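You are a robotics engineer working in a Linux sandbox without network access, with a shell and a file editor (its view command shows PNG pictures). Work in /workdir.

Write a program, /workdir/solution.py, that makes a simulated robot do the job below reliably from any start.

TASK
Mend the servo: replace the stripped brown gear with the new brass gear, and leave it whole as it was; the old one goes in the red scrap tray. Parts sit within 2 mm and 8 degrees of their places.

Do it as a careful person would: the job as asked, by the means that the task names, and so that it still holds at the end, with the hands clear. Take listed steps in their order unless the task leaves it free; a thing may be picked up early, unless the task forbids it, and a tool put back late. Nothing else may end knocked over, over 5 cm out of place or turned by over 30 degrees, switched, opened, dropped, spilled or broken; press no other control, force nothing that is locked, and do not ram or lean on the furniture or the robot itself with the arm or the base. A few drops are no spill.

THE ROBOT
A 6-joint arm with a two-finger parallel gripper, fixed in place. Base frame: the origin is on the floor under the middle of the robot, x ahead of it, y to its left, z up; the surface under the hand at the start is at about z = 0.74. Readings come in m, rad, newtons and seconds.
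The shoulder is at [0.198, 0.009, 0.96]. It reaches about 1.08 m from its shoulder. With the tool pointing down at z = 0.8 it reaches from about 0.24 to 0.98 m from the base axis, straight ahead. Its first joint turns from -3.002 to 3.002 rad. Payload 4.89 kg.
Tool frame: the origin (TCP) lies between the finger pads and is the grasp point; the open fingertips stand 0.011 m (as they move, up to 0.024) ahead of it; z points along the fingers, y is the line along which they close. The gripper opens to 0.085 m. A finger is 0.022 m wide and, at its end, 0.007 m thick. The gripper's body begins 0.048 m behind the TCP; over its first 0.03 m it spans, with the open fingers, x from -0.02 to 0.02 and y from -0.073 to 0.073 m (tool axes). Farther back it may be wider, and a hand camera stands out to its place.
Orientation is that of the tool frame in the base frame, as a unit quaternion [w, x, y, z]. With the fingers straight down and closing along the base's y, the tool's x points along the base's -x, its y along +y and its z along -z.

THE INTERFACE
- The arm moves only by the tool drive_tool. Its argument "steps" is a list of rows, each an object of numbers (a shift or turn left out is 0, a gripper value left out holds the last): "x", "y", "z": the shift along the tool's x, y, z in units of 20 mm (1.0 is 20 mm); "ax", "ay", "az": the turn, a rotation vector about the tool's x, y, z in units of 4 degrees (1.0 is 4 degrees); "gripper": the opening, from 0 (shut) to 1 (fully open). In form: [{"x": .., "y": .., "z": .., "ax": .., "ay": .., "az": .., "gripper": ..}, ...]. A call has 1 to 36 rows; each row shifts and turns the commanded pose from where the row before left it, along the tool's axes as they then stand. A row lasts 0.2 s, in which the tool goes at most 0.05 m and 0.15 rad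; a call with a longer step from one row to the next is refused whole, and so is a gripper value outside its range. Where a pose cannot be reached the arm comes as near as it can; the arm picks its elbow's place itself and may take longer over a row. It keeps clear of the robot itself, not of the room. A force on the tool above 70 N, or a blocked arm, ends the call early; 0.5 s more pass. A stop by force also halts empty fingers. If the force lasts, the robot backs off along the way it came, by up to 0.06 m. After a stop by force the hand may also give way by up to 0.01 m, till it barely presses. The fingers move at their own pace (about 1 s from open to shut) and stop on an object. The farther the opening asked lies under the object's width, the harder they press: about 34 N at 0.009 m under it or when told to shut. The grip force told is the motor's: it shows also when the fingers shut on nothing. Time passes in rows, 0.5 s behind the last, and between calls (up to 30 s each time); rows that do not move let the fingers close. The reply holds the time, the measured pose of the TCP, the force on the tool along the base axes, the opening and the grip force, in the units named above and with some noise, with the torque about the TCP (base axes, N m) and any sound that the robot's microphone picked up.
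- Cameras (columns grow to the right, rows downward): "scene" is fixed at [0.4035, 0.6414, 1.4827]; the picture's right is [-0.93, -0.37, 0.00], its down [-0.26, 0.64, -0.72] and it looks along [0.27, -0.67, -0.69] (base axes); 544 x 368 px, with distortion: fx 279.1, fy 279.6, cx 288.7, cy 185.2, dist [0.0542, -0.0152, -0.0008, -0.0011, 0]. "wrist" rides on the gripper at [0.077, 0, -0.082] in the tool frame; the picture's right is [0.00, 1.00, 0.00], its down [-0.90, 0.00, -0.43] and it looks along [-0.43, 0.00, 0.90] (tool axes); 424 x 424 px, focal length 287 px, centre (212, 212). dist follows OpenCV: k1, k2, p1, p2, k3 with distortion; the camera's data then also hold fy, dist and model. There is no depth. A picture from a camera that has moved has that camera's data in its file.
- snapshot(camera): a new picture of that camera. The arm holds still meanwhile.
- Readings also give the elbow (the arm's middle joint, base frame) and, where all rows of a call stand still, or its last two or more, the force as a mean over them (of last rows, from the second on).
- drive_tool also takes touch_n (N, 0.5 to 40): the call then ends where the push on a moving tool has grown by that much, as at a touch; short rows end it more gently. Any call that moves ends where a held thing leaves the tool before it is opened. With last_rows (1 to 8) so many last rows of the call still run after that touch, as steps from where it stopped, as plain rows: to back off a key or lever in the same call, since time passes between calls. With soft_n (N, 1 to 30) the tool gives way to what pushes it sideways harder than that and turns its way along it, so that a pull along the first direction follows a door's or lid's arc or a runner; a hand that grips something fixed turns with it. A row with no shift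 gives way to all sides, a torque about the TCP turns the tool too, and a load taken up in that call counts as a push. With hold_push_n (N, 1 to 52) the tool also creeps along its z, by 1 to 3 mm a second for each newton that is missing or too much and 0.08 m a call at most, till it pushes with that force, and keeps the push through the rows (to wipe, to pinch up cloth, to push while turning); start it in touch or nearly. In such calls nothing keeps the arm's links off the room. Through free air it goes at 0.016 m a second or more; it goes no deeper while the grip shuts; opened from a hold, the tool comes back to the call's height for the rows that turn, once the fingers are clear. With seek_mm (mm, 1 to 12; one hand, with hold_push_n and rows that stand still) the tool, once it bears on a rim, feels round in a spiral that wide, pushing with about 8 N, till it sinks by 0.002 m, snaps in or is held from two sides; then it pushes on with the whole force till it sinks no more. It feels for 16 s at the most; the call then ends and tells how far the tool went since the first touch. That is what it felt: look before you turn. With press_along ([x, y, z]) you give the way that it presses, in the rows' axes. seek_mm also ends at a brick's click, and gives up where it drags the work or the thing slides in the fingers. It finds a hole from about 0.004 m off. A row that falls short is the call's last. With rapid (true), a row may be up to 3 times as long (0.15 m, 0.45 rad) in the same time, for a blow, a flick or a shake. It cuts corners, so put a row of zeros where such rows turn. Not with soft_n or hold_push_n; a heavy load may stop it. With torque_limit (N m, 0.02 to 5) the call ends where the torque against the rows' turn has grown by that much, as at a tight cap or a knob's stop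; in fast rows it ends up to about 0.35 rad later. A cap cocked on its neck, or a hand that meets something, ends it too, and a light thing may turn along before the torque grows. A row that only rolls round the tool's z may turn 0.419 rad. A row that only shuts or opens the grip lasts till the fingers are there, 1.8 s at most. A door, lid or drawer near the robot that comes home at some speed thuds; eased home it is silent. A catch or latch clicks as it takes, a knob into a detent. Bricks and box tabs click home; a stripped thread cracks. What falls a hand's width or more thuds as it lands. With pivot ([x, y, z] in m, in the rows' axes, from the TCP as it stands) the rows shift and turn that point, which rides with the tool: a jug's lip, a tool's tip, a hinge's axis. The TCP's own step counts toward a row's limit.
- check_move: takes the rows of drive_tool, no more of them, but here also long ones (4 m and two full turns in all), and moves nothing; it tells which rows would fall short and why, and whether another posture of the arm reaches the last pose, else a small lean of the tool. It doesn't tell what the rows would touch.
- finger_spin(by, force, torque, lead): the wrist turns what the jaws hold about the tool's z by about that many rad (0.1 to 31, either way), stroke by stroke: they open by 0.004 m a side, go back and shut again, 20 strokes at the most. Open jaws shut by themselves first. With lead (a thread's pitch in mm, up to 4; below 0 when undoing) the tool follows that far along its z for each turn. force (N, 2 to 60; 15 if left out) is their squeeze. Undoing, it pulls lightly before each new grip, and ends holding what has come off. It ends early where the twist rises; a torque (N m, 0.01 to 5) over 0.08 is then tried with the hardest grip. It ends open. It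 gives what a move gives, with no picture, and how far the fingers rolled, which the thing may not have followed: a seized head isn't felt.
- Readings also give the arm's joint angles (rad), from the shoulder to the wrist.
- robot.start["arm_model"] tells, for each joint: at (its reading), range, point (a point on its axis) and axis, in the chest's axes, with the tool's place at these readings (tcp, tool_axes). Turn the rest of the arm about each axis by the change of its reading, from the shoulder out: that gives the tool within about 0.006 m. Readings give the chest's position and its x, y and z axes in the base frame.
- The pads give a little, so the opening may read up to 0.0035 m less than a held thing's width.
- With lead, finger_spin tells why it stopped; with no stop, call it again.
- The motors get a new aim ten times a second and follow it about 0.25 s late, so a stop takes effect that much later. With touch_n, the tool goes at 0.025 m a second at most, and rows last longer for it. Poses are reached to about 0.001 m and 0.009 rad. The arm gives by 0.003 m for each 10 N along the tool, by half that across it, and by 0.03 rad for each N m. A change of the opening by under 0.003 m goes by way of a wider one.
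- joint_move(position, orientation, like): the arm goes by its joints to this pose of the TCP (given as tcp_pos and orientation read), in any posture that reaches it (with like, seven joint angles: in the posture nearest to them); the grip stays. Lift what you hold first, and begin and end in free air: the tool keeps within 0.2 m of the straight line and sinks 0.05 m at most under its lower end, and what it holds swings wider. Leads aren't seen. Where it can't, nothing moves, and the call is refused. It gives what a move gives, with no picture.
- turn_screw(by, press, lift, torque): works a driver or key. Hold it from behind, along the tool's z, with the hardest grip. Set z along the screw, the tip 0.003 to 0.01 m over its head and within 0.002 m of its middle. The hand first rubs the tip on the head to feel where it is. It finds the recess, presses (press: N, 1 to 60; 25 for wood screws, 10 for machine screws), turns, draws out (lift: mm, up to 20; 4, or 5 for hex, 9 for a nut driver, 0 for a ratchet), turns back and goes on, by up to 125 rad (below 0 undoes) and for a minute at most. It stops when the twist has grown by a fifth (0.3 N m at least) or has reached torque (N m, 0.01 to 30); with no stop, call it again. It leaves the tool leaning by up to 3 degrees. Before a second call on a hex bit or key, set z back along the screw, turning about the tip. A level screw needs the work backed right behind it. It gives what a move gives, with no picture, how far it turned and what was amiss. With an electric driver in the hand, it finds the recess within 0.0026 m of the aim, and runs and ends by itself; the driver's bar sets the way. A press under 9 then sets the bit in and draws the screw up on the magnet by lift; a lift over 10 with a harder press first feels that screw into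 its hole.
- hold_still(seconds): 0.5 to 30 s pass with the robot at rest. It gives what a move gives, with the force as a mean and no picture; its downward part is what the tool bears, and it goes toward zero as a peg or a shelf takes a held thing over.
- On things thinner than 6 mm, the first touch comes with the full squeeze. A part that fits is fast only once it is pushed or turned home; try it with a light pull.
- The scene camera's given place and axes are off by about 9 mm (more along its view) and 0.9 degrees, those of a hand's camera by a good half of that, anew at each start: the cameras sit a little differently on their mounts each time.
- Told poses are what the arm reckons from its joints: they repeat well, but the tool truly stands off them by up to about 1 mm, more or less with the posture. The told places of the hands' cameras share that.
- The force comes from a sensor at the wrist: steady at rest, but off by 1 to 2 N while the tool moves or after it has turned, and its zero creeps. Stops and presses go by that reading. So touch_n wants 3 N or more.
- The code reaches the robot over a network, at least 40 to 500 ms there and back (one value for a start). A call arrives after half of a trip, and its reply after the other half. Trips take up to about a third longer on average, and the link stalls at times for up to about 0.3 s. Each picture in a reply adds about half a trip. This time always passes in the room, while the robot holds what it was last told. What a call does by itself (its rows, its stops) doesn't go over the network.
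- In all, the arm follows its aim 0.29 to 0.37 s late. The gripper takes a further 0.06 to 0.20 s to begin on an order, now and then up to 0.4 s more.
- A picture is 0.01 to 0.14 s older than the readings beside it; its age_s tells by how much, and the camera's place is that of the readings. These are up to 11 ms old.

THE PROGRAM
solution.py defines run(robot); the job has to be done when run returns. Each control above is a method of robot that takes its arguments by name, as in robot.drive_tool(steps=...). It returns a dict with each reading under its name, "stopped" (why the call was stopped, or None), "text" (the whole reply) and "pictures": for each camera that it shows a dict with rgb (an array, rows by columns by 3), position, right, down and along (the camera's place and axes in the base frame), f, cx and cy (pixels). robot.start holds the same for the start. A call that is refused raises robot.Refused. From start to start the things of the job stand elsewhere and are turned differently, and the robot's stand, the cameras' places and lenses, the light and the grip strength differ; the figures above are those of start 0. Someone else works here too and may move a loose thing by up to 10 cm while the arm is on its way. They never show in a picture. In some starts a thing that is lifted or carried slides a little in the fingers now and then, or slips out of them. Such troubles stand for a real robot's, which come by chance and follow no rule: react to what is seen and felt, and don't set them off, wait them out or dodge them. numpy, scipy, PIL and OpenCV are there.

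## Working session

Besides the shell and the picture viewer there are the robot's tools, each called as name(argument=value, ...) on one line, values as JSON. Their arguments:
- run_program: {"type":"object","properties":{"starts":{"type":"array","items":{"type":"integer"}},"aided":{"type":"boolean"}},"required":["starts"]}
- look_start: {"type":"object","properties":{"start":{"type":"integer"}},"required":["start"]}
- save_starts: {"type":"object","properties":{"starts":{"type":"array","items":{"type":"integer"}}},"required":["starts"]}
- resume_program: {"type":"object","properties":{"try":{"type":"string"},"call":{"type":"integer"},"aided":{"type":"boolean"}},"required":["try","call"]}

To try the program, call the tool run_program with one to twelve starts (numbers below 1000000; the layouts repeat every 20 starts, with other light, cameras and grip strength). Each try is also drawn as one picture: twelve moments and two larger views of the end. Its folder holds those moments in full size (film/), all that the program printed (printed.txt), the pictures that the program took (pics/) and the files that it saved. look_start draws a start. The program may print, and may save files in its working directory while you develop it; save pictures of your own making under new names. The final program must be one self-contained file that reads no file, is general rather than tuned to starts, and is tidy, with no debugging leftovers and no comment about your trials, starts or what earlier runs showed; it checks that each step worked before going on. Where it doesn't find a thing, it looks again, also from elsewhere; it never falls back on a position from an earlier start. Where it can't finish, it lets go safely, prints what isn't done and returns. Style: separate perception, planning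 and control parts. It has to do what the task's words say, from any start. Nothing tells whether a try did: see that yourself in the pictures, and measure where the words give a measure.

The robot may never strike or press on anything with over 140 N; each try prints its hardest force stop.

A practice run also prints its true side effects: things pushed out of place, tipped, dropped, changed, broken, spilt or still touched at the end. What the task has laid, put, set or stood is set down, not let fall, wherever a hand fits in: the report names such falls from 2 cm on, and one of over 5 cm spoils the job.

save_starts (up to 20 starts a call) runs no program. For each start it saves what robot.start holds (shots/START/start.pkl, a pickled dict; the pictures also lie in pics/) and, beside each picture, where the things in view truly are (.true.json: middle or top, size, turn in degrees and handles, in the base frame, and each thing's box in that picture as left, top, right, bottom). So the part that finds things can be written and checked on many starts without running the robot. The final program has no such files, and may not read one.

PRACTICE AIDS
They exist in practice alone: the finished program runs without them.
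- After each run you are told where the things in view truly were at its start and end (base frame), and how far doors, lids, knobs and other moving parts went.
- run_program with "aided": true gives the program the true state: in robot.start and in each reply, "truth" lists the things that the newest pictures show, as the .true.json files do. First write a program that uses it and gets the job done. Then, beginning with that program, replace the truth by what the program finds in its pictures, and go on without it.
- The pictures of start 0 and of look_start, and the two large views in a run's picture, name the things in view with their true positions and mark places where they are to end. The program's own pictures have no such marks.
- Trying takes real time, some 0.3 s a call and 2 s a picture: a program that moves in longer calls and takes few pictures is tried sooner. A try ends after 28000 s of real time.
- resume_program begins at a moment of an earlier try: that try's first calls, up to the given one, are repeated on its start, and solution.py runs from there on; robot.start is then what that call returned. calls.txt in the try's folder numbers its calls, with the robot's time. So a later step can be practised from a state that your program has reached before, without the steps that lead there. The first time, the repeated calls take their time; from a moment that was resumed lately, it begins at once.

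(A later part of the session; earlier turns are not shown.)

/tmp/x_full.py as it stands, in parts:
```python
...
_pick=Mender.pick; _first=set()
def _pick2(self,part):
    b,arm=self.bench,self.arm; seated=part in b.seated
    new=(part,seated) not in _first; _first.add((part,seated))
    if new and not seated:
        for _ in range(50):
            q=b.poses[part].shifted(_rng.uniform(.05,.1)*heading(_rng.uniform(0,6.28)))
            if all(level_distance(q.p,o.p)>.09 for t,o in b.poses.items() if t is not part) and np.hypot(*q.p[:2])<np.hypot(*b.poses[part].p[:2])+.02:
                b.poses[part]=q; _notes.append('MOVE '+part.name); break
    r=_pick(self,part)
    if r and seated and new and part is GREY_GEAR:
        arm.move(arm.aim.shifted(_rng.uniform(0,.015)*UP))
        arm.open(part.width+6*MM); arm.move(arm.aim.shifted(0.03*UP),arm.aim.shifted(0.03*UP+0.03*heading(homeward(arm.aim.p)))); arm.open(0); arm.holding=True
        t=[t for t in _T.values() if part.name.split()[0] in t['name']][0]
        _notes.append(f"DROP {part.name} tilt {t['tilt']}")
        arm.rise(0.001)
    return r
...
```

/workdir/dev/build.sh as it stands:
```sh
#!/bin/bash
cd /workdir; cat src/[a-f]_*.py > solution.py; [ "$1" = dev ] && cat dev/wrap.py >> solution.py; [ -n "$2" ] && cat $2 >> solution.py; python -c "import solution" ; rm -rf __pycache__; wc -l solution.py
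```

```bash
cd /workdir && cat src/e_*.py; cat dev/wrap.py
```

```text
# ======================================================================================
# Control
# ======================================================================================

ROW_SHIFT, ROW_TURN, MOST_ROWS = 20 * MM, 4 * DEG, 36


class Unfinished(Exception):
    """A step cannot be done."""


class Slipped(Exception):
    """The held part has left the fingers."""


def path_rows(start, goal, step):
    """Rows along the straight line from start to goal, turning the way that the wrist can."""
    turn = (wrist_swing(goal) - wrist_swing(start) + wrap(homeward(goal.p) - homeward(start.p))) * UP
    lean = rotation_vector(goal.R @ start.turned(turn).R.T)
    shift = goal.p - start.p
    count = int(max(np.linalg.norm(shift) / step, np.linalg.norm(turn + lean) / 0.12)) + 1
    poses = [start.turned(t * turn).turned(t * lean).shifted(t * shift) for t in np.linspace(0, 1, count + 1)]
    changes = [a.inverse() @ b for a, b in zip(poses, poses[1:])]
    return [dict(zip(("x", "y", "z", "ax", "ay", "az"),
                     np.r_[change.p / ROW_SHIFT, rotation_vector(change.R) / ROW_TURN].tolist()))
            for change in changes]


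class Arm:
    """Moves the tool. Rows shift the commanded pose, so that pose is kept track of as `aim`."""

    def __init__(self, robot):
        self.robot, self.reading = robot, robot.start
        self.aim = self.pose
        self.holding, self.snapped = False, False

    @property
    def pose(self):
        w, x, y, z = self.reading["orientation"]
        return Pose(self.reading["tcp_pos"], Rotation.from_quat([x, y, z, w]).as_matrix())

    @property
    def gap(self):
        return self.reading["finger_gap"]

    @property
    def hand(self):
        return hand_shape(self.gap), self.pose

    @property
    def load(self):
        return self.reading.get("mean force", self.reading["ft_force"])[2]

    def drive(self, rows, goal, **options):
        """Run rows that lead to goal; returns whether they ran to their end."""
        for first in range(0, len(rows), MOST_ROWS):
            self.reading = self.robot.drive_tool(steps=rows[first:first + MOST_ROWS], **options)
            self.snapped |= "snap" in str(self.reading.get("heard"))
            slipped = self.holding and (self.gap < 2 * MM or "left the tool" in str(self.reading["stopped"]))
            if slipped or self.reading["stopped"]:
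                break
        self.aim = goal.at_height(self.pose.p[2]) if self.reading["stopped"] else goal
        off = self.aim.inverse() @ self.pose
        if np.linalg.norm(off.p) > 6 * MM or np.linalg.norm(rotation_vector(off.R)) > 2 * DEG:
            self.aim = self.pose
        if slipped:
            self.holding = False
            raise Slipped
        return self.aim is goal

    def move(self, *way, step=35 * MM, rest=2, **options):
        rows = [row for start, goal in zip((self.aim, *way), way) for row in path_rows(start, goal, step)]
        return self.drive(rows + [{}] * rest, way[-1], **options)

    def rise(self, by, step=15 * MM, rest=0):
        return self.move(self.aim.shifted(by * UP), step=step, rest=rest)

    def travel(self, goal, over):
        """Go to goal, crossing no lower than the height over; returns whether the arm reaches that far."""
        height = max(over, goal.p[2], self.aim.p[2])
        above = drawn_in(goal.at_height(height))
        if self.aim.p[2] < height - 3 * MM:
            self.move(drawn_in(self.aim.at_height(height)), step=25 * MM, rest=0)
        arrived = self.move(above, above, goal)
        if self.reading["stopped"]:
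            raise Unfinished("the arm was stopped on its way")
        return arrived

    def trim(self, tolerance):
        """The tool stops up to a millimetre off its aim, differently each time: come in anew till it is near."""
        goal = self.aim
        for attempt in range(10):
            error = self.pose.p - goal.p
            if np.hypot(*error[:2]) < tolerance * (1 + 0.15 * attempt) and abs(error[2]) < 0.7 * MM:
                return
            self.aim = goal.shifted(0.35 * error)
            self.move(goal.shifted(5 * MM * UP).turned(2 * DEG * UP), goal)

    def lower(self, z):
        """Come straight down to the height z; returns False if something is in the way."""
        return self.move(self.aim.at_height(z), step=4 * MM, touch_n=4)

    def press(self, lowest, force):
        """Go down till something bears the force, ease off and return that height; None if nothing does.

        The force reading is off after a fast move, so the tool should have come down slowly.
        """
        free, height, sinking = self.load, self.pose.p[2], True
        for _ in range(30):
            if sinking and self.load - free < 1 and self.aim.p[2] > lowest + MM:
                self.move(self.aim.at_height(lowest), step=0.8 * MM, rest=0, touch_n=3)
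            self.rise(-MM, rest=2)
            height, sinking = self.pose.p[2], self.pose.p[2] < height - 0.5 * MM
            if self.load - free > force:
                self.move(self.aim.at_height(height), rest=0)
                return height
            if height < lowest:
                break
        return None

    def seek(self, force):
        """Feel round for a way down from where the tool bears; returns the height at which it ends."""
        self.drive([{}] * 3, self.aim, hold_push_n=force, seek_mm=2)
        self.aim = self.pose
        return self.aim.p[2]

    def open(self, gap):
        self.holding = False
        self.drive([{"gripper": min(gap / FULL_OPENING, 1.0)}, {}], self.aim)

    def grip(self, width):
        """Shut the fingers; returns whether they hold something of that width."""
        self.drive([{"gripper": 0.0}, {}, {}], self.aim)
        self.holding = abs(self.gap - width) < 2.5 * MM
        return self.holding




# ---- development logging (not part of the final program) ----
import pickle as _pk, sys as _sys, traceback as _tb, time as _time
Pose.tilt=property(lambda s: np.arccos(np.clip(s.R[2,2],-1,1)))
_L=[]; _notes=[]; _T={}
def _f(v,k=1000,n=1): return '['+' '.join(f'{x*k:.{n}f}' for x in np.ravel(v))+']'
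def _s(v):
    if isinstance(v,Pose): return f'{_f(v.p,n=2)}@{v.yaw/DEG:.1f}/{min(v.tilt,np.pi-v.tilt)/DEG:.1f}'
    if isinstance(v,Thing): return v.name
    if isinstance(v,Shape): return ([k for k,x in globals().items() if x is v]+['shape'])[0]
    if isinstance(v,View): return f'view{getattr(v,"n","")}'
    if isinstance(v,(list,tuple)): return '('+', '.join(map(_s,v[:6]))+')'
    if isinstance(v,np.ndarray): return _f(v,1,3) if v.size<13 else 'array'
    if isinstance(v,float): return f'{v:.4f}'
    return str(v) if isinstance(v,(int,str,type(None),np.bool_)) else getattr(v,'__name__','.')
_depth=[0]
def _trace(owner,name,enter=False):
    g=globals() if owner is None else None
    fn=g.get(name) if g else getattr(owner,name,None)
    if fn is None: return
    def w(*a,**k):
        head=f"{name}({', '.join(_s(x) for x in a[0 if g else 1:])})"
        if enter: _L.append('  '*_depth[0]+'> '+head)
        _depth[0]+=1
        try: r=fn(*a,**k)
        except Exception as e:
            _L.append('  '*_depth[0]+f'! {head} {e!r}')
            if name in _STEPS: _notes.append(f'{head} {e!r}')
            raise
        finally: _depth[0]-=1
        _L.append('  '*_depth[0]+f'= {head} -> {_s(r)}')
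        if name in _WATCH and (r is None or r is False or r is np.False_): _notes.append(f"{name}({_s(a[1]) if len(a)>1 and isinstance(a[1],Thing) else ''})")
        if name=='find_loose' and a[0].bench.seated!=Bench().seated: _notes.append('FIND '+a[1].name)
        if name=='is_fitted' and not r and a[1] in a[0].bench.seated: _notes.append('UNFIT '+a[1].name)
        if name=='is_scrapped' and not r and a[1] not in a[0].bench.seated: _notes.append('UNSCRAPPED')
        return r
    if g: g[name]=w
    else: setattr(owner,name,w)
_STEPS=('survey','take_off','scrap','fit','is_off','is_scrapped','is_fitted')
_WATCH=('pick','insert','sight_seat','measure','check_servo','check_tray','feel_height','lower','press','set_down')
for _n in('recognise','calibrate','parking_pose','held_pose'): _trace(None,_n)
for _n in('press','lower','grip','seek'): _trace(Arm,_n)
_trim=Arm.trim
def _trim2(self,*a):
    n=len(_L); e=self.pose.p-self.aim.p; _trim(self,*a); _L.append('  '*_depth[0]+f'= trim {_f(e)} -> {_f(self.pose.p-self.aim.p)} in {len(_L)-n}')
Arm.trim=_trim2
for _c in(Scout,Mender):
    for _n in list(vars(_c)):
        if _n[0]!='_' and _n not in('measurements','candidates','look','look_from','overlook','steps','carry_to','take','look_past_part') and callable(vars(_c)[_n]): _trace(_c,_n,True)
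_refine=refine
def refine(views,*a,**k):
    r=_refine(views,*a,**k)
    if len(views)>1: _L.append('  '*_depth[0]+f'= refine {_s(views)} {_s(a[0])} {_s(a[1])} -> {_s(r)}')
    return r
_look=Scout.look; _pics=[]
def _look2(self,*a,**k):
    v=_look(self,*a,**k); v.n=len(_pics)
    who=[f.name for f in _tb.extract_stack() if f.name not in('w','_look2','look_from','<genexpr>','<listcomp>')][-1]
    p=dict(self.robot.pic); p.update(gap=self.arm.gap,mount=(self.mount.p,self.mount.R),tag=who,truth=list(_T.values()),table_z=self.bench.table_z); _pics.append(p)
    return v
Scout.look=_look2
class _Robot:
    def __init__(s,r): s.r=r; s.Refused=r.Refused; s.start={k:v for k,v in r.start.items() if k!='truth'}; s.see(r.start); s.gap=1
    def see(s,o):
        out=''
        for t in o.pop('truth',None) or []:
            if 'centre' not in t: continue
            b=_T.get(t['name']); _T[t['name']]=t
            if b and (np.abs(np.subtract(b['centre'],t['centre'])).max()>0.0015 or abs(b.get('tilt',0)-t.get('tilt',0))>1): out+=f" |{t['name'].split()[1]} {_f(t['centre'],n=0)}@{t.get('yaw')}/{t.get('tilt')}"
        return out
    def snapshot(s,**k):
        o=s.r.snapshot(**k); s.pic=o['pictures'][k['camera']]; _L.append('  '*_depth[0]+f'pic {len(_pics)}'+s.see(o)); return o
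    def __getattr__(s,name):
        def call(**k):
            o=getattr(s.r,name)(**k)
            if 'tcp_pos' not in o: _L.append(f'{name} {o.get("text")}'); return o
            R=Rotation.from_quat(np.roll(o['orientation'],-1)).as_matrix()
            st=(o['stopped'] or '').replace('the force on the tool changed by as much as was asked','TOUCH').split('; the commanded')[0]
            if st and 'TOUCH' not in st: _notes.append('SANK' if 'it sank' in st else st[:120])
            F=o.get('mean force',o['ft_force'])
            if np.linalg.norm(F)>14: _notes.append(f"F{_f(F,1,0)}@{o['clock']}")
            _L.append('  '*_depth[0]+f"{o['clock']} n{len(k.get('steps',[]))}{'t' if 'touch_n' in k else ''} {_f(o['tcp_pos'])}@{Pose(R=R).yaw/DEG:.1f}/{180-Pose(R=R).tilt/DEG:.1f} F{_f(F,1)} g{o['finger_gap']*1000:.1f} {st} {o.get('heard') or ''}"+s.see(o))
            return o
        return call
_run=run
def run(robot):
    t=_time.process_time()
    try: _run(_Robot(robot))
    except Exception: _L.append(_tb.format_exc()); _notes.append(_tb.format_exc()[-500:])
    open('log.txt','w').write('\n'.join(_L)+'\n'); _pk.dump([{k:v for k,v in p.items() if k!='rgb'} for p in _pics],open('pics.pkl','wb'))
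    if _T:
        def P(n): t=[t for t in _T.values() if n in t['name']][0]; return Pose.upright([*t['centre'][:2],t['foot_top_z'][0]],t['yaw']*DEG),t['tilt']
        S=P('vice')[0]; bad=[]
        try:
            for n,seat in (('wheel',RED_WHEEL.seat),('cover',BLACK_COVER.seat),('output',GREY_GEAR.seat),('brass',BRASS_GEAR.seat),('bearing',(-16,0,73)),('first',(1,0,54)),('second',(-16,0,58))):
                p,tilt=P(n); o=S.inverse()@p
                if np.linalg.norm(o.p/MM-seat)>1.9 or tilt>2 or (n in('wheel','cover') and abs(o.yaw)>4*DEG): bad.append(f'{n}{_f(o.p-np.array(seat)*MM)}@{o.yaw/DEG:.0f}/{tilt}')
            if level_distance(P('brown')[0].p,P('red scrap')[0].p)>.04: bad.append('brown')
        except IndexError: bad.append('?')
        print('TRUTH', bad or 'ok',end='; ')
    print(f'{len(_pics)} pics cpu {_time.process_time()-t:.0f};','; '.join(_notes)[:700])
```

```bash
cd /workdir && cat src/f_*.py
```

```text
# ======================================================================================
# The job
# ======================================================================================

TRIES = 6


class Scout:
    """Carries the hand camera about and keeps the bench's poses up to date."""

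    def __init__(self, robot, arm, bench):
        self.robot, self.arm, self.bench = robot, arm, bench
        self.mount = Pose()

    def look(self, hiders=()):
        return View(self.robot.snapshot(camera="wrist")["pictures"]["wrist"], self.mount, [*hiders, self.arm.hand])

    def look_from(self, tool, hiders=()):
        self.arm.travel(unwound(tool), self.bench.table_z + CARRY_HEIGHT)
        return self.look(hiders)

    def overlook(self, place, hiders=(), aside=0.0):
        tool = Pose.downward([*place[:2], self.bench.table_z + OVERVIEW_HEIGHT], homeward(place))
        return self.look_from(drawn_in(tool @ Pose([0, aside, 0])), hiders)

    def candidates(self, ways, places, depth=4 * MM):
        """Look from above each place in turn, and yield the poses at which a thing seems to lie in one of its ways."""
        z, before = self.bench.table_z, self.bench.poses.get(ways[0])
        hiders = [] if SERVO in ways else self.bench.solids(but=ways)
        for place in places:
            for thing, guess in sightings(self.overlook(place, hiders), ways, z, depth, before):
                if not within_reach(guess.p) or is_taken(guess.at_height(z).p, hiders):
                    continue
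                pose, score = self.from_two_sides(thing, guess, depth, hiders)
                if is_convincing(pose, score, before):
                    yield like_turned(pose, thing.shape, before.yaw if before else homeward(pose.p) + np.pi)

    def from_two_sides(self, thing, guess, depth, hiders):
        """A thing's pose near guess and its score. If glare spoils one side, go farther to the other.

        It may seem off the table's level by depth. What does not stand on the table, like a print, scores nothing.
        """
        def sight(aside):
            view = self.overlook(guess.p, hiders, aside)
            pose, score = recognise(view, shape, guess, 0.8 * shape.radius, np.pi, depth)
            return score, aside, view, pose

        shape, z = thing.shape, self.bench.table_z
        (worse, _, second, _), (better, side, first, seen) = sorted(map(sight, (-0.07, 0.07)))
        if worse < CLEAR_FIT < better:
            second = self.overlook(guess.p, hiders, 2.8 * side)
        pose, score = triangulate([first, second], shape, seen)
        free = not isinstance(thing, Part) or is_flat_around([first, second], pose.at_height(z).p, shape.radius)
        return pose, score if free and abs(pose.p[2] - z) < depth + 12 * MM else 0.0

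    def find(self, thing, places, depth=4 * MM):
        if pose := next(self.candidates([thing], places, depth), None):
            return pose
        raise Unfinished(f"the {thing.name} was not found")

    def find_loose(self, thing):
        poses = self.bench.poses
        poses[thing] = self.find(thing, lookouts(poses.get(thing, poses[SERVO]).p))

    def hints(self):
        """Places where the scene camera shows something like the servo or the scrap tray."""
        start = self.robot.start
        joints = [(Shape([Box(*[(-75, 75)] * 3)]), Pose(np.add(point, start["chest position"])))
                  for point in start["arm_model"]["point"][:-1]]
        view = View(start["pictures"]["scene"], hiders=joints)
        return [place for thing in (SERVO, TRAY)
                for place in list(filter(within_reach, patches(view, thing, self.bench.table_z)[:8]))[:1]]

    def find_servo(self):
        """Find the closed servo, and use it to learn how the hand camera sits and how high the table is."""
        places = self.hints() + sweep(self.arm.pose.p)
        for attempt in range(TRIES):
            servo = self.find(SERVO, places, 15 * MM)
            places.insert(0, servo.p)
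            turn = (0, 30, -30)[attempt % 3] * DEG
            view = self.look_from(Pose.downward(servo.p + 0.2 * UP, homeward(servo.p) + turn))
            servo, _ = recognise(view, CLOSED_SERVO, servo, 15 * MM, depth=5 * MM)
            wheel, score = recognise(view, WHEEL, servo.shifted(RED_WHEEL.seat[2] * MM * UP), 28 * MM, np.pi)
            if score < FAIR_FIT:
                continue
            if servo.inner(wheel.p)[0] > 0:
                servo = servo.turned(np.pi * UP)
            views = []
            for tool in calibration_poses(wheel.p, max(servo.p[2], self.bench.table_z)):
                self.arm.move(tool)
                views.append(self.look())
            mount, (servo, wheel), scores = calibrate(views, [(CLOSED_SERVO, servo), (WHEEL, wheel)])
            if scores[:, 0].min() < FAIR_FIT or np.median(scores[:, 1]) < GOOD_FIT:
                continue
            if table_z := self.feel_height(servo):
                self.mount = mount.shifted((table_z - servo.p[2]) * UP @ view.told.R)
                self.bench.table_z, self.bench.poses[SERVO] = table_z, servo.at_height(table_z)
                return
        raise Unfinished("the servo could not be measured")

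    def feel_height(self, servo):
        """The table's height, by a touch on the wheel: pictures cannot tell a higher table from a lower camera."""
        wheel = servo.outer(np.array(RED_WHEEL.seat) * MM)
        stack = wheel[2] - servo.p[2] + WHEEL_HEIGHT + fingertip_reach(0)
        low, high = np.sort([servo.p[2], self.bench.table_z]) + stack
        self.arm.move(Pose.downward([*wheel[:2], high + 28 * MM], homeward(wheel)))
        self.arm.open(0)
        self.arm.lower(high + 12 * MM)
        height = self.arm.press(low - 10 * MM, 2)
        self.arm.rise(20 * MM)
        return height and height - stack

    def check_servo(self, view):
        """Update the servo's pose from a close view; returns whether it still is about where it was."""
        bench, before = self.bench, self.bench.poses[SERVO]
        pose, score = recognise(view, OPEN_SERVO, before, 8 * MM, 6 * DEG)
        if score < GOOD_FIT:
            pose = self.find(SERVO, lookouts(before.p))
        bench.poses[SERVO] = pose.at_height(bench.table_z)
        return score >= GOOD_FIT and level_distance(pose.p, before.p) < 3 * MM

    def check_tray(self, view):
        """Update the scrap tray's pose from a view; returns whether it still is about where it was."""
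        before = self.bench.poses[TRAY]
        pose, score = recognise(view, SCRAP_TRAY, before, 15 * MM, 6 * DEG)
        if score < FAIR_FIT:
            self.find_loose(TRAY)
            return False
        self.bench.poses[TRAY] = pose
        return level_distance(pose.p, before.p) < 5 * MM

    def parking_place(self, part):
        servo = self.bench.poses[SERVO].p
        centre = servo + 0.14 * heading(homeward(servo))
        for aside in (0, -0.12, 0.12):
            if pose := parking_pose(part, self.bench, *bare_table(self.overlook(centre, aside=aside), centre)):
                return pose
        raise Unfinished(f"there is no room to lay the {part.name}")

    def measurements(self, part, guess):
        """Yield a part's pose as seen from one side and from just over its grasp, and then with the other side."""
        bench, seated = self.bench, part in self.bench.seated
        for turn in (60 * DEG, -45 * DEG):
            hiders = bench.solids(but=[part, SERVO] if seated else [part]) + [(MIDDLE_PIN, bench.poses[SERVO])]
            hover = hover_pose(part, guess, hiders)
            turn *= np.sign(wrap(homeward(hover.p) - hover.yaw) or 1)
            side = self.look_from(hover.turned(turn * UP).at_height(bench.table_z + CARRY_HEIGHT), hiders)
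            pose, score = recognise(side, part.shape, guess, (5 if seated else 25) * MM, 24 * DEG)
            if score > FAIR_FIT:
                near = self.look_from(hover_pose(part, pose, hiders), hiders)
                pose, score = triangulate([side, near], part.shape, pose)
            if score > FAIR_FIT:
                yield pose

    def locate(self, part):
        """Measure a loose part, and search for it if it is not where it was."""
        before = self.bench.poses[part]
        for guess in chain([before], self.candidates([part], 2 * lookouts(before.p))):
            if pose := next(self.measurements(part, guess), None):
                self.bench.poses[part] = pose
                return pose
        raise Unfinished(f"the {part.name} was not found")

    def find_fallen(self, part):
        """Search for a fallen part; returns the one of its lies that fits best from close by, and its pose."""
        bench, ways = self.bench, lies(part)
        before, hiders = bench.poses[part], bench.solids(but=[part])
        for guess in self.candidates(ways, 2 * lookouts(before.p)):
            tool = Pose.downward(guess.p, homeward(guess.p)).at_height(bench.table_z + CARRY_HEIGHT)
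            views = [self.look_from(tool.turned(turn * DEG * UP), hiders) for turn in (-50, 50)]
            fits = {}
            for lie in ways:
                first, _ = recognise(views[0], lie.shape, guess, 12 * MM, np.pi, 4 * MM)
                fits[lie] = triangulate(views, lie.shape, first)
            lie = max(ways, key=lambda way: fits[way][1])
            pose, score = fits[lie]
            if score > GOOD_FIT:
                return lie, like_turned(pose, lie.shape, before.yaw)
        raise Unfinished(f"the {part.name} was not found")

    def locate_seat(self, part):
        """Measure the servo from just over the grasp of a part that sits on it."""
        bench = self.bench
        for _ in range(TRIES):
            if self.check_servo(self.look_from(hover_pose(part, bench.seat(part)), bench.solids(but=[SERVO]))):
                return bench.seat(part)
        raise Unfinished("the servo could not be measured")

    def sees_seated(self, part, aside, above, turn):
        """Whether a part is seen at its seat, and off it by no more than these."""
        for pose in self.measurements(part, self.bench.seat(part)):
            off = self.locate_seat(part).inverse() @ pose
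            if np.hypot(*off.p[:2]) < aside and -2 * MM < off.p[2] < above and abs(off.yaw) < turn:
                return True
        return False


class Mender:
    """Takes the steps of the job, and checks each."""

    def __init__(self, robot):
        self.arm, self.bench = Arm(robot), Bench()
        self.scout = Scout(robot, self.arm, self.bench)
        self.held = None            # the part in the hand
        self.grip = None            # its pose in the tool frame
        self.rest = None            # where it can be laid aside
        self.home = None            # the part that was last felt to go home
        self.fallen = None          # a part that has slipped and may not be on its foot
        self.misses = 0             # grasps that have failed in a row
        self.regrips = Counter()    # how often each part was laid aside to be gripped anew

    def steps(self):
        """Each step's name, action, check and thing."""
        return ([("find the servo, the scrap tray and the brass gear", self.survey, self.is_found, BRASS_GEAR)]
                + [(f"take off the {part.name}", self.take_off, self.is_off, part)
                   for part in (RED_WHEEL, BLACK_COVER, GREY_GEAR)]
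                + [("put the brown gear in the scrap tray", self.scrap, self.is_scrapped, BROWN_GEAR)]
                + [(f"fit the {part.name}", self.fit, self.is_fitted, part)
                   for part in (BRASS_GEAR, GREY_GEAR, BLACK_COVER, RED_WHEEL)]
                + [("see that the brown gear is still in the scrap tray", self.scrap, self.is_scrapped, BROWN_GEAR)])

    def take(self, action, check, part):
        """Repeat an action until its check passes."""
        for _ in range(TRIES):
            if check(part):
                return
            try:
                action(part)
            except Slipped:
                self.note_slip(part)
        if not check(part):
            raise Unfinished(f"each try with the {part.name} failed")

    # Checks

    def is_found(self, part):
        return part in self.bench.poses

    def is_off(self, part):
        return part not in self.bench.seated and self.scout.locate(part) is not None

    def is_scrapped(self, part):
        bench = self.bench
        if part in bench.seated:
            return False
        view = self.scout.overlook(bench.poses[TRAY].p, bench.solids(but=[TRAY, part]))
        self.scout.check_tray(view)
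        fits = (recognise(view, lie.shape, bench.poses[part], 50 * MM, np.pi) for lie in lies(part))
        return any(score > GOOD_FIT and TRAY_INSIDE.distance(bench.poses[TRAY].inner(pose.p)) < 0
                   for pose, score in fits)

    def is_fitted(self, part):
        return part is self.home and self.scout.sees_seated(part, aside=1.7 * MM, above=part.slack, turn=5 * DEG)

    # Actions

    def survey(self, spare):
        self.scout.find_servo()
        self.scout.find_loose(TRAY)
        self.scout.find_loose(spare)

    def take_off(self, part):
        self.rest = self.scout.parking_place(part)
        if self.pick(part):
            self.lay_aside()

    def scrap(self, part):
        self.stand_up(part)
        bench, self.rest = self.bench, None
        if not self.pick(part):
            return
        for _ in range(TRIES):
            tray = bench.poses[TRAY].p
            place = Pose.upright([*tray[:2], bench.table_z + TRAY_FLOOR], homeward(tray) + np.pi)
            view = self.look_past_part(place, 25 * MM, bench.solids(but=[TRAY]))
            if self.scout.check_tray(view) and self.set_down(place):
                return
        self.lay_aside()

    def fit(self, part):
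        """Put a part on its seat. One that seems to have slid is gripped anew, and after two times led by feel."""
        self.home = None
        self.stand_up(part)
        if not self.pick(part):
            return
        for nudge in NUDGES:
            if not self.sight_seat(part) and self.regrips[part] < 2:
                break
            if self.insert(part, nudge):
                self.bench.seated.add(part)
                self.home = part
                self.let_go()
                return
        self.regrips[part] += 1
        self.lay_aside()

    # Handling

    def carry_to(self, tool):
        if not self.arm.travel(tool, self.bench.table_z + CARRY_HEIGHT):
            raise Unfinished("a place is out of the arm's reach")

    def pick(self, part, lean=0.0):
        """Grip a part and lift it clear; returns whether that worked."""
        arm, bench = self.arm, self.bench
        arm.open(part.width + FINGER_ROOM)
        if part in bench.seated:
            pose, offset = self.scout.locate_seat(part), Pose()
        else:
            pose = self.rest = self.scout.locate(part)
            offsets = grasp_offsets(part, pose, bench.solids(but=[part]))
            offset = offsets[self.misses % len(offsets)]
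        tool = grasp_pose(part, pose @ offset, lean)
        if offset.yaw or lean:
            self.carry_to(tool.at_height(bench.table_z + CARRY_HEIGHT))
        arm.move(tool.shifted(HOVER * UP))
        arm.trim(0.35 * MM)
        if not (arm.lower(tool.p[2]) and arm.grip(part.width)):
            self.misses += 1
            arm.open(part.width + FINGER_ROOM)
            arm.rise(HOVER)
            return False
        grip = tool.inverse() @ (pose if part.shape.period else pose.turned(offset.yaw * UP))
        self.held, self.grip, self.misses = part, grip.shifted((arm.pose.inner(pose.p) - grip.p) * [1, 0, 1]), 0
        bench.seated.discard(part)
        bench.poses.pop(part, None)
        arm.rise(part.entry + 3 * MM, 3 * MM)
        return True

    def let_go(self):
        part, self.held = self.held, None
        self.arm.open(part.width + FINGER_ROOM)
        self.arm.rise(HOVER, 10 * MM, rest=1)

    def note_slip(self, part):
        """See whether a part that has left the fingers fell on its seat; if not, it is looked for below them."""
        bench, last, self.held = self.bench, self.arm.pose @ self.grip, None
        self.arm.rise(HOVER)
        self.arm.open(part.width + FINGER_ROOM)
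        bench.seated.add(part)
        if not self.scout.sees_seated(part, aside=3 * MM, above=part.entry + 3 * MM, turn=np.pi):
            bench.seated.remove(part)
            bench.poses[part] = Pose.upright([*last.p[:2], bench.table_z], last.yaw)
            self.fallen = part if len(lies(part)) > 1 else None

    def stand_up(self, part):
        """Turn a part that has tumbled back on its foot, at a place where the hand has room to lean."""
        poses, place = self.bench.poses, None
        for _ in range(TRIES):
            if part is not self.fallen:
                return
            lie, pose = self.scout.find_fallen(part)
            del poses[part]
            poses[lie] = pose
            if lie is part:
                self.fallen = None
                return
            place = place or self.scout.parking_place(lie)
            there = level_distance(pose.p, place.p) < 20 * MM and abs(wrap(pose.yaw - place.yaw)) < 20 * DEG
            before, after = lie.leans if there else (0, 0)
            if self.pick(lie, before):
                pose, self.rest = place, tipped(lie, place, after - before)
                self.lay_aside()
            del poses[lie]
            poses[part] = pose
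        raise Unfinished(f"the {part.name} could not be stood up")

    def set_down(self, pose):
        """Lower the held part to pose, and let go if it is felt to stand there; returns whether it does."""
        tool = pose @ self.grip.inverse()
        self.carry_to(tool.shifted(HOVER * UP))
        if not (self.arm.lower(tool.p[2] + 10 * MM) and self.arm.press(tool.p[2] - 10 * MM, 2)):
            return False
        self.bench.poses[self.held] = pose
        self.let_go()
        return True

    def lay_aside(self):
        for _ in range(TRIES):
            if self.rest and self.set_down(self.rest):
                return
            self.rest = self.scout.parking_place(self.held)
        raise Unfinished(f"the {self.held.name} could not be set down")

    def look_past_part(self, pose, back, hiders):
        """Look at the place where the held part is to go, with the hand drawn back from it."""
        tool = (pose @ self.grip.inverse()).at_height(self.bench.table_z + CARRY_HEIGHT + 10 * MM)
        view = self.scout.look_from(tool @ Pose([-back, 0, 0]), hiders)
        view.hiders.append((self.held.shape, self.arm.pose @ self.grip))
        return view

    def sight_seat(self, part):
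        """Measure the servo and the part in the fingers; returns False if the part has slid in them."""
        bench = self.bench
        for _ in range(TRIES):
            view = self.look_past_part(bench.seat(part), 25 * MM + part.shape.radius, bench.solids(but=[SERVO]))
            if self.scout.check_servo(view):
                view.hiders = [self.arm.hand]
                grip = held_pose(view, part.shape, self.grip, self.arm.pose)
                self.grip = grip or self.grip
                return grip is not None
        raise Unfinished("the servo could not be measured")

    def insert(self, part, nudge):
        """Lower the held part on its seat, feeling for it if need be; returns whether it went home."""
        arm, seat = self.arm, self.bench.seat(part)
        tool = seat.shifted(seat.R @ nudge) @ self.grip.inverse()

        def is_home(height):
            return arm.snapped or height < tool.p[2] + part.slack

        self.carry_to(tool.shifted((part.clear + 8 * MM) * UP))
        arm.snapped = False
        arm.trim(0.25 * MM)
        arm.lower(tool.p[2] + part.entry + 3 * MM)
        height = arm.press(tool.p[2] - 5 * MM, part.push)
        if height and (is_home(height) or is_home(arm.seek(part.push))):
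            return True
        arm.rise(part.entry + 3 * MM, 3 * MM)
        return False

    def leave(self):
        """Set down what is still held, and take the hand clear."""
        with suppress(Slipped, Unfinished):
            if self.held:
                self.lay_aside()
        self.arm.holding = False
        self.arm.move(drawn_in(self.arm.aim.at_height(self.bench.table_z + OVERVIEW_HEIGHT)), step=25 * MM)


def run(robot):
    mender = Mender(robot)
    steps = mender.steps()
    try:
        while steps:
            mender.take(*steps[0][1:])
            steps.pop(0)
        print("The servo is mended and the brown gear is in the scrap tray.")
    except (Unfinished, robot.Refused) as reason:
        print(f"Stopped: {reason}. Not done: {'; '.join(step[0] for step in steps)}.")
    mender.leave()
```

```bash
cd /workdir && sed -i 's/def _pick2(self,part):/def _pick2(self,part,*a):/; s/r=_pick(self,part)$/r=_pick(self,part,*a)/' /tmp/x_full.py && dev/build.sh dev /tmp/x_full.py
```

```text
1465 solution.py
```

run_program(starts=[700000,711021,777147,821231,14,15], aided=true)

```text
start 700000: the program ran to its end; ended at 631 s after 359 calls; force stops 0; side effects: none; picture: runs/059_start700000/film.png
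truly, at the start (base frame, m): servo in its vice middle [0.59, -0.279, 0.779], turned -44.0 degrees; new brass gear middle [0.622, -0.471, 0.75], turned 102.0 degrees; black gear cover middle [0.59, -0.279, 0.808], turned -44.0 degrees; red servo wheel middle [0.578, -0.268, 0.829], turned -44.0 degrees; scrap tray top [0.631, -0.096, 0.744], turned -72.0 degrees; red scrap tray middle [0.631, -0.096, 0.755], turned -72.0 degrees
truly, at the end (base frame, m): servo in its vice middle [0.59, -0.279, 0.779], turned -44.0 degrees; grey output gear middle [0.578, -0.268, 0.819], turned -44.0 degrees; black gear cover middle [0.59, -0.279, 0.808], turned -44.0 degrees; red servo wheel middle [0.578, -0.268, 0.829], turned -44.0 degrees; stripped brown gear middle [0.63, -0.096, 0.75], turned -9.0 degrees; scrap tray top [0.631, -0.096, 0.744], turned -72.0 degrees; red scrap tray middle [0.631, -0.096, 0.755], turned -72.0 degrees; servo leaflet middle [0.865, -0.295, 0.873], turned -88.0 degrees
The servo is mended and the brown gear is in the scrap tray.
TRUTH ok; 87 pics cpu 25; DROP output gear tilt 0; MOVE brass gear; MOVE output gear; MOVE cover; MOVE wheel

start 711021: the program ran to its end; ended at 622 s after 348 calls; force stops 0; side effects: none; picture: runs/059_start711021/film.png
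truly, at the start (base frame, m): servo in its vice middle [0.647, -0.359, 0.779], turned -122.0 degrees; new brass gear middle [0.587, -0.605, 0.75], turned -132.0 degrees; black gear cover middle [0.647, -0.359, 0.808], turned -122.0 degrees; red servo wheel middle [0.656, -0.346, 0.829], turned -122.0 degrees; scrap tray top [0.607, -0.182, 0.744], turned -76.0 degrees; teal junior t-shirt middle [0.616, 0.2, 0.778], its own corners (two of the hem, then the upper outer ends) [[0.609, 0.176, 0.773], [0.641, 0.198, 0.746], [0.557, 0.223, 0.745], [0.712, 0.26, 0.745]], the middle of its top edge [0.631, 0.269, 0.746], 17% lying open; white laundry tub middle [0.61, 0.21, 0.775], turned 0.0 degrees; red scrap tray middle [0.607, -0.182, 0.755], turned -76.0 degrees
truly, at the end (base frame, m): servo in its vice middle [0.647, -0.359, 0.779], turned -122.0 degrees; black gear cover middle [0.647, -0.359, 0.808], turned -122.0 degrees; red servo wheel middle [0.656, -0.346, 0.829], turned -122.0 degrees; stripped brown gear middle [0.607, -0.182, 0.75], turned -17.0 degrees; scrap tray top [0.607, -0.182, 0.744], turned -76.0 degrees; red scrap tray middle [0.607, -0.182, 0.755], turned -76.0 degrees; servo leaflet middle [0.853, -0.336, 0.873], turned -92.0 degrees
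The servo is mended and the brown gear is in the scrap tray.
TRUTH ok; 83 pics cpu 24; DROP output gear tilt 0; MOVE brass gear; MOVE output gear; MOVE cover; MOVE wheel

start 777147: the program ran to its end; ended at 688 s after 361 calls; force stops 0; side effects: none; picture: runs/059_start777147/film.png
truly, at the start (base frame, m): servo in its vice middle [0.338, 0.6, 0.779], turned -25.0 degrees; new brass gear middle [0.543, 0.601, 0.75], turned -113.0 degrees; black gear cover middle [0.338, 0.6, 0.808], turned -25.0 degrees; red servo wheel middle [0.323, 0.607, 0.829], turned -25.0 degrees; scrap tray top [0.186, 0.618, 0.744], turned 0.0 degrees; teal junior t-shirt middle [-0.199, 0.566, 0.778], its own corners (two of the hem, then the upper outer ends) [[-0.176, 0.559, 0.773], [-0.197, 0.592, 0.746], [-0.223, 0.507, 0.745], [-0.259, 0.662, 0.745]], the middle of its top edge [-0.268, 0.581, 0.746], 17% lying open; white laundry tub middle [-0.21, 0.56, 0.775], turned 90.0 degrees; red scrap tray middle [0.186, 0.618, 0.755], turned 0.0 degrees
truly, at the end (base frame, m): servo in its vice middle [0.337, 0.6, 0.779], turned -25.0 degrees; black gear cover middle [0.337, 0.6, 0.808], turned -25.0 degrees; red servo wheel middle [0.323, 0.607, 0.829], turned -25.0 degrees; stripped brown gear middle [0.186, 0.617, 0.75], turned 73.0 degrees; scrap tray top [0.186, 0.618, 0.744], turned 0.0 degrees; red scrap tray middle [0.186, 0.618, 0.755], turned 0.0 degrees; servo leaflet middle [0.424, 0.802, 0.873], turned 1.0 degrees
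The servo is mended and the brown gear is in the scrap tray.
TRUTH ok; 88 pics cpu 26; DROP output gear tilt 0; MOVE brass gear; MOVE output gear; MOVE cover; MOVE wheel

start 821231: the program ran to its end; ended at 679 s after 376 calls; force stops 0; side effects: none; picture: runs/059_start821231/film.png
truly, at the start (base frame, m): servo in its vice middle [0.534, -0.283, 0.779], turned -48.0 degrees; new brass gear middle [0.665, -0.228, 0.746], turned 177.0 degrees; grey output gear middle [0.523, -0.271, 0.819], turned -48.0 degrees; black gear cover middle [0.534, -0.283, 0.808], turned -48.0 degrees; red servo wheel middle [0.523, -0.271, 0.829], turned -48.0 degrees; scrap tray top [0.603, -0.067, 0.744], turned -84.0 degrees; red scrap tray middle [0.603, -0.067, 0.755], turned -84.0 degrees; servo leaflet middle [0.85, -0.268, 0.873], turned -93.0 degrees
truly, at the end (base frame, m): servo in its vice middle [0.534, -0.283, 0.779], turned -48.0 degrees; grey output gear middle [0.523, -0.271, 0.819], turned -47.0 degrees; black gear cover middle [0.534, -0.283, 0.808], turned -47.0 degrees; red servo wheel middle [0.523, -0.271, 0.829], turned -47.0 degrees; stripped brown gear middle [0.604, -0.068, 0.75], turned -6.0 degrees; scrap tray top [0.604, -0.067, 0.744], turned -84.0 degrees; red scrap tray middle [0.604, -0.067, 0.755], turned -84.0 degrees; servo leaflet middle [0.85, -0.268, 0.873], turned -93.0 degrees
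The servo is mended and the brown gear is in the scrap tray.
TRUTH ok; 91 pics cpu 26; DROP output gear tilt 0; MOVE brass gear; MOVE output gear; MOVE cover; MOVE wheel

start 14: the program ran to its end; ended at 674 s after 344 calls; force stops 0; side effects: none; picture: runs/059_start14/film.png
truly, at the start (base frame, m): servo in its vice middle [0.605, -0.206, 0.779], turned -75.0 degrees; new brass gear middle [0.579, -0.373, 0.746], turned 14.0 degrees; black gear cover middle [0.605, -0.206, 0.808], turned -75.0 degrees; red servo wheel middle [0.601, -0.19, 0.829], turned -75.0 degrees; scrap tray top [0.681, -0.043, 0.744], turned -82.0 degrees
truly, at the end (base frame, m): servo in its vice middle [0.604, -0.205, 0.779], turned -75.0 degrees; grey output gear middle [0.601, -0.19, 0.819], turned -75.0 degrees; black gear cover middle [0.604, -0.205, 0.808], turned -75.0 degrees; red servo wheel middle [0.6, -0.19, 0.829], turned -75.0 degrees; stripped brown gear middle [0.682, -0.043, 0.75], turned -4.0 degrees; scrap tray top [0.681, -0.043, 0.744], turned -82.0 degrees; red scrap tray middle [0.681, -0.043, 0.755], turned -82.0 degrees; servo leaflet middle [0.903, -0.254, 0.873], turned -86.0 degrees
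The servo is mended and the brown gear is in the scrap tray.
TRUTH ok; 81 pics cpu 20; DROP output gear tilt 0; MOVE brass gear; MOVE output gear; MOVE cover; MOVE wheel

start 15: the program ran to its end; ended at 703 s after 345 calls; force stops 0; side effects: none; picture: runs/059_start15/film.png
truly, at the start (base frame, m): servo in its vice middle [0.526, -0.296, 0.779], turned -84.0 degrees; new brass gear middle [0.635, -0.374, 0.746], turned 135.0 degrees; black gear cover middle [0.526, -0.296, 0.808], turned -84.0 degrees; red servo wheel middle [0.525, -0.28, 0.829], turned -84.0 degrees; scrap tray top [0.659, -0.269, 0.744], turned -13.0 degrees; white servo tray middle [0.607, -0.533, 0.749], turned -89.0 degrees; red scrap tray middle [0.659, -0.269, 0.755], turned -13.0 degrees
truly, at the end (base frame, m): servo in its vice middle [0.526, -0.296, 0.779], turned -84.0 degrees; grey output gear middle [0.525, -0.281, 0.819], turned -84.0 degrees; black gear cover middle [0.526, -0.296, 0.808], turned -84.0 degrees; red servo wheel middle [0.525, -0.28, 0.829], turned -84.0 degrees; stripped brown gear middle [0.66, -0.269, 0.75], turned -22.0 degrees; scrap tray top [0.659, -0.269, 0.744], turned -13.0 degrees; servo leaflet middle [0.849, -0.256, 0.873], turned -91.0 degrees; red scrap tray middle [0.659, -0.269, 0.755], turned -13.0 degrees; white servo tray middle [0.607, -0.533, 0.749], turned -89.0 degrees
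The servo is mended and the brown gear is in the scrap tray.
TRUTH ok; 81 pics cpu 21; DROP output gear tilt 0; MOVE brass gear; MOVE output gear; MOVE cover; MOVE wheel
```

```bash
cd /workdir && dev/build.sh dev /tmp/x_tumble.py
```

```text
1471 solution.py
```

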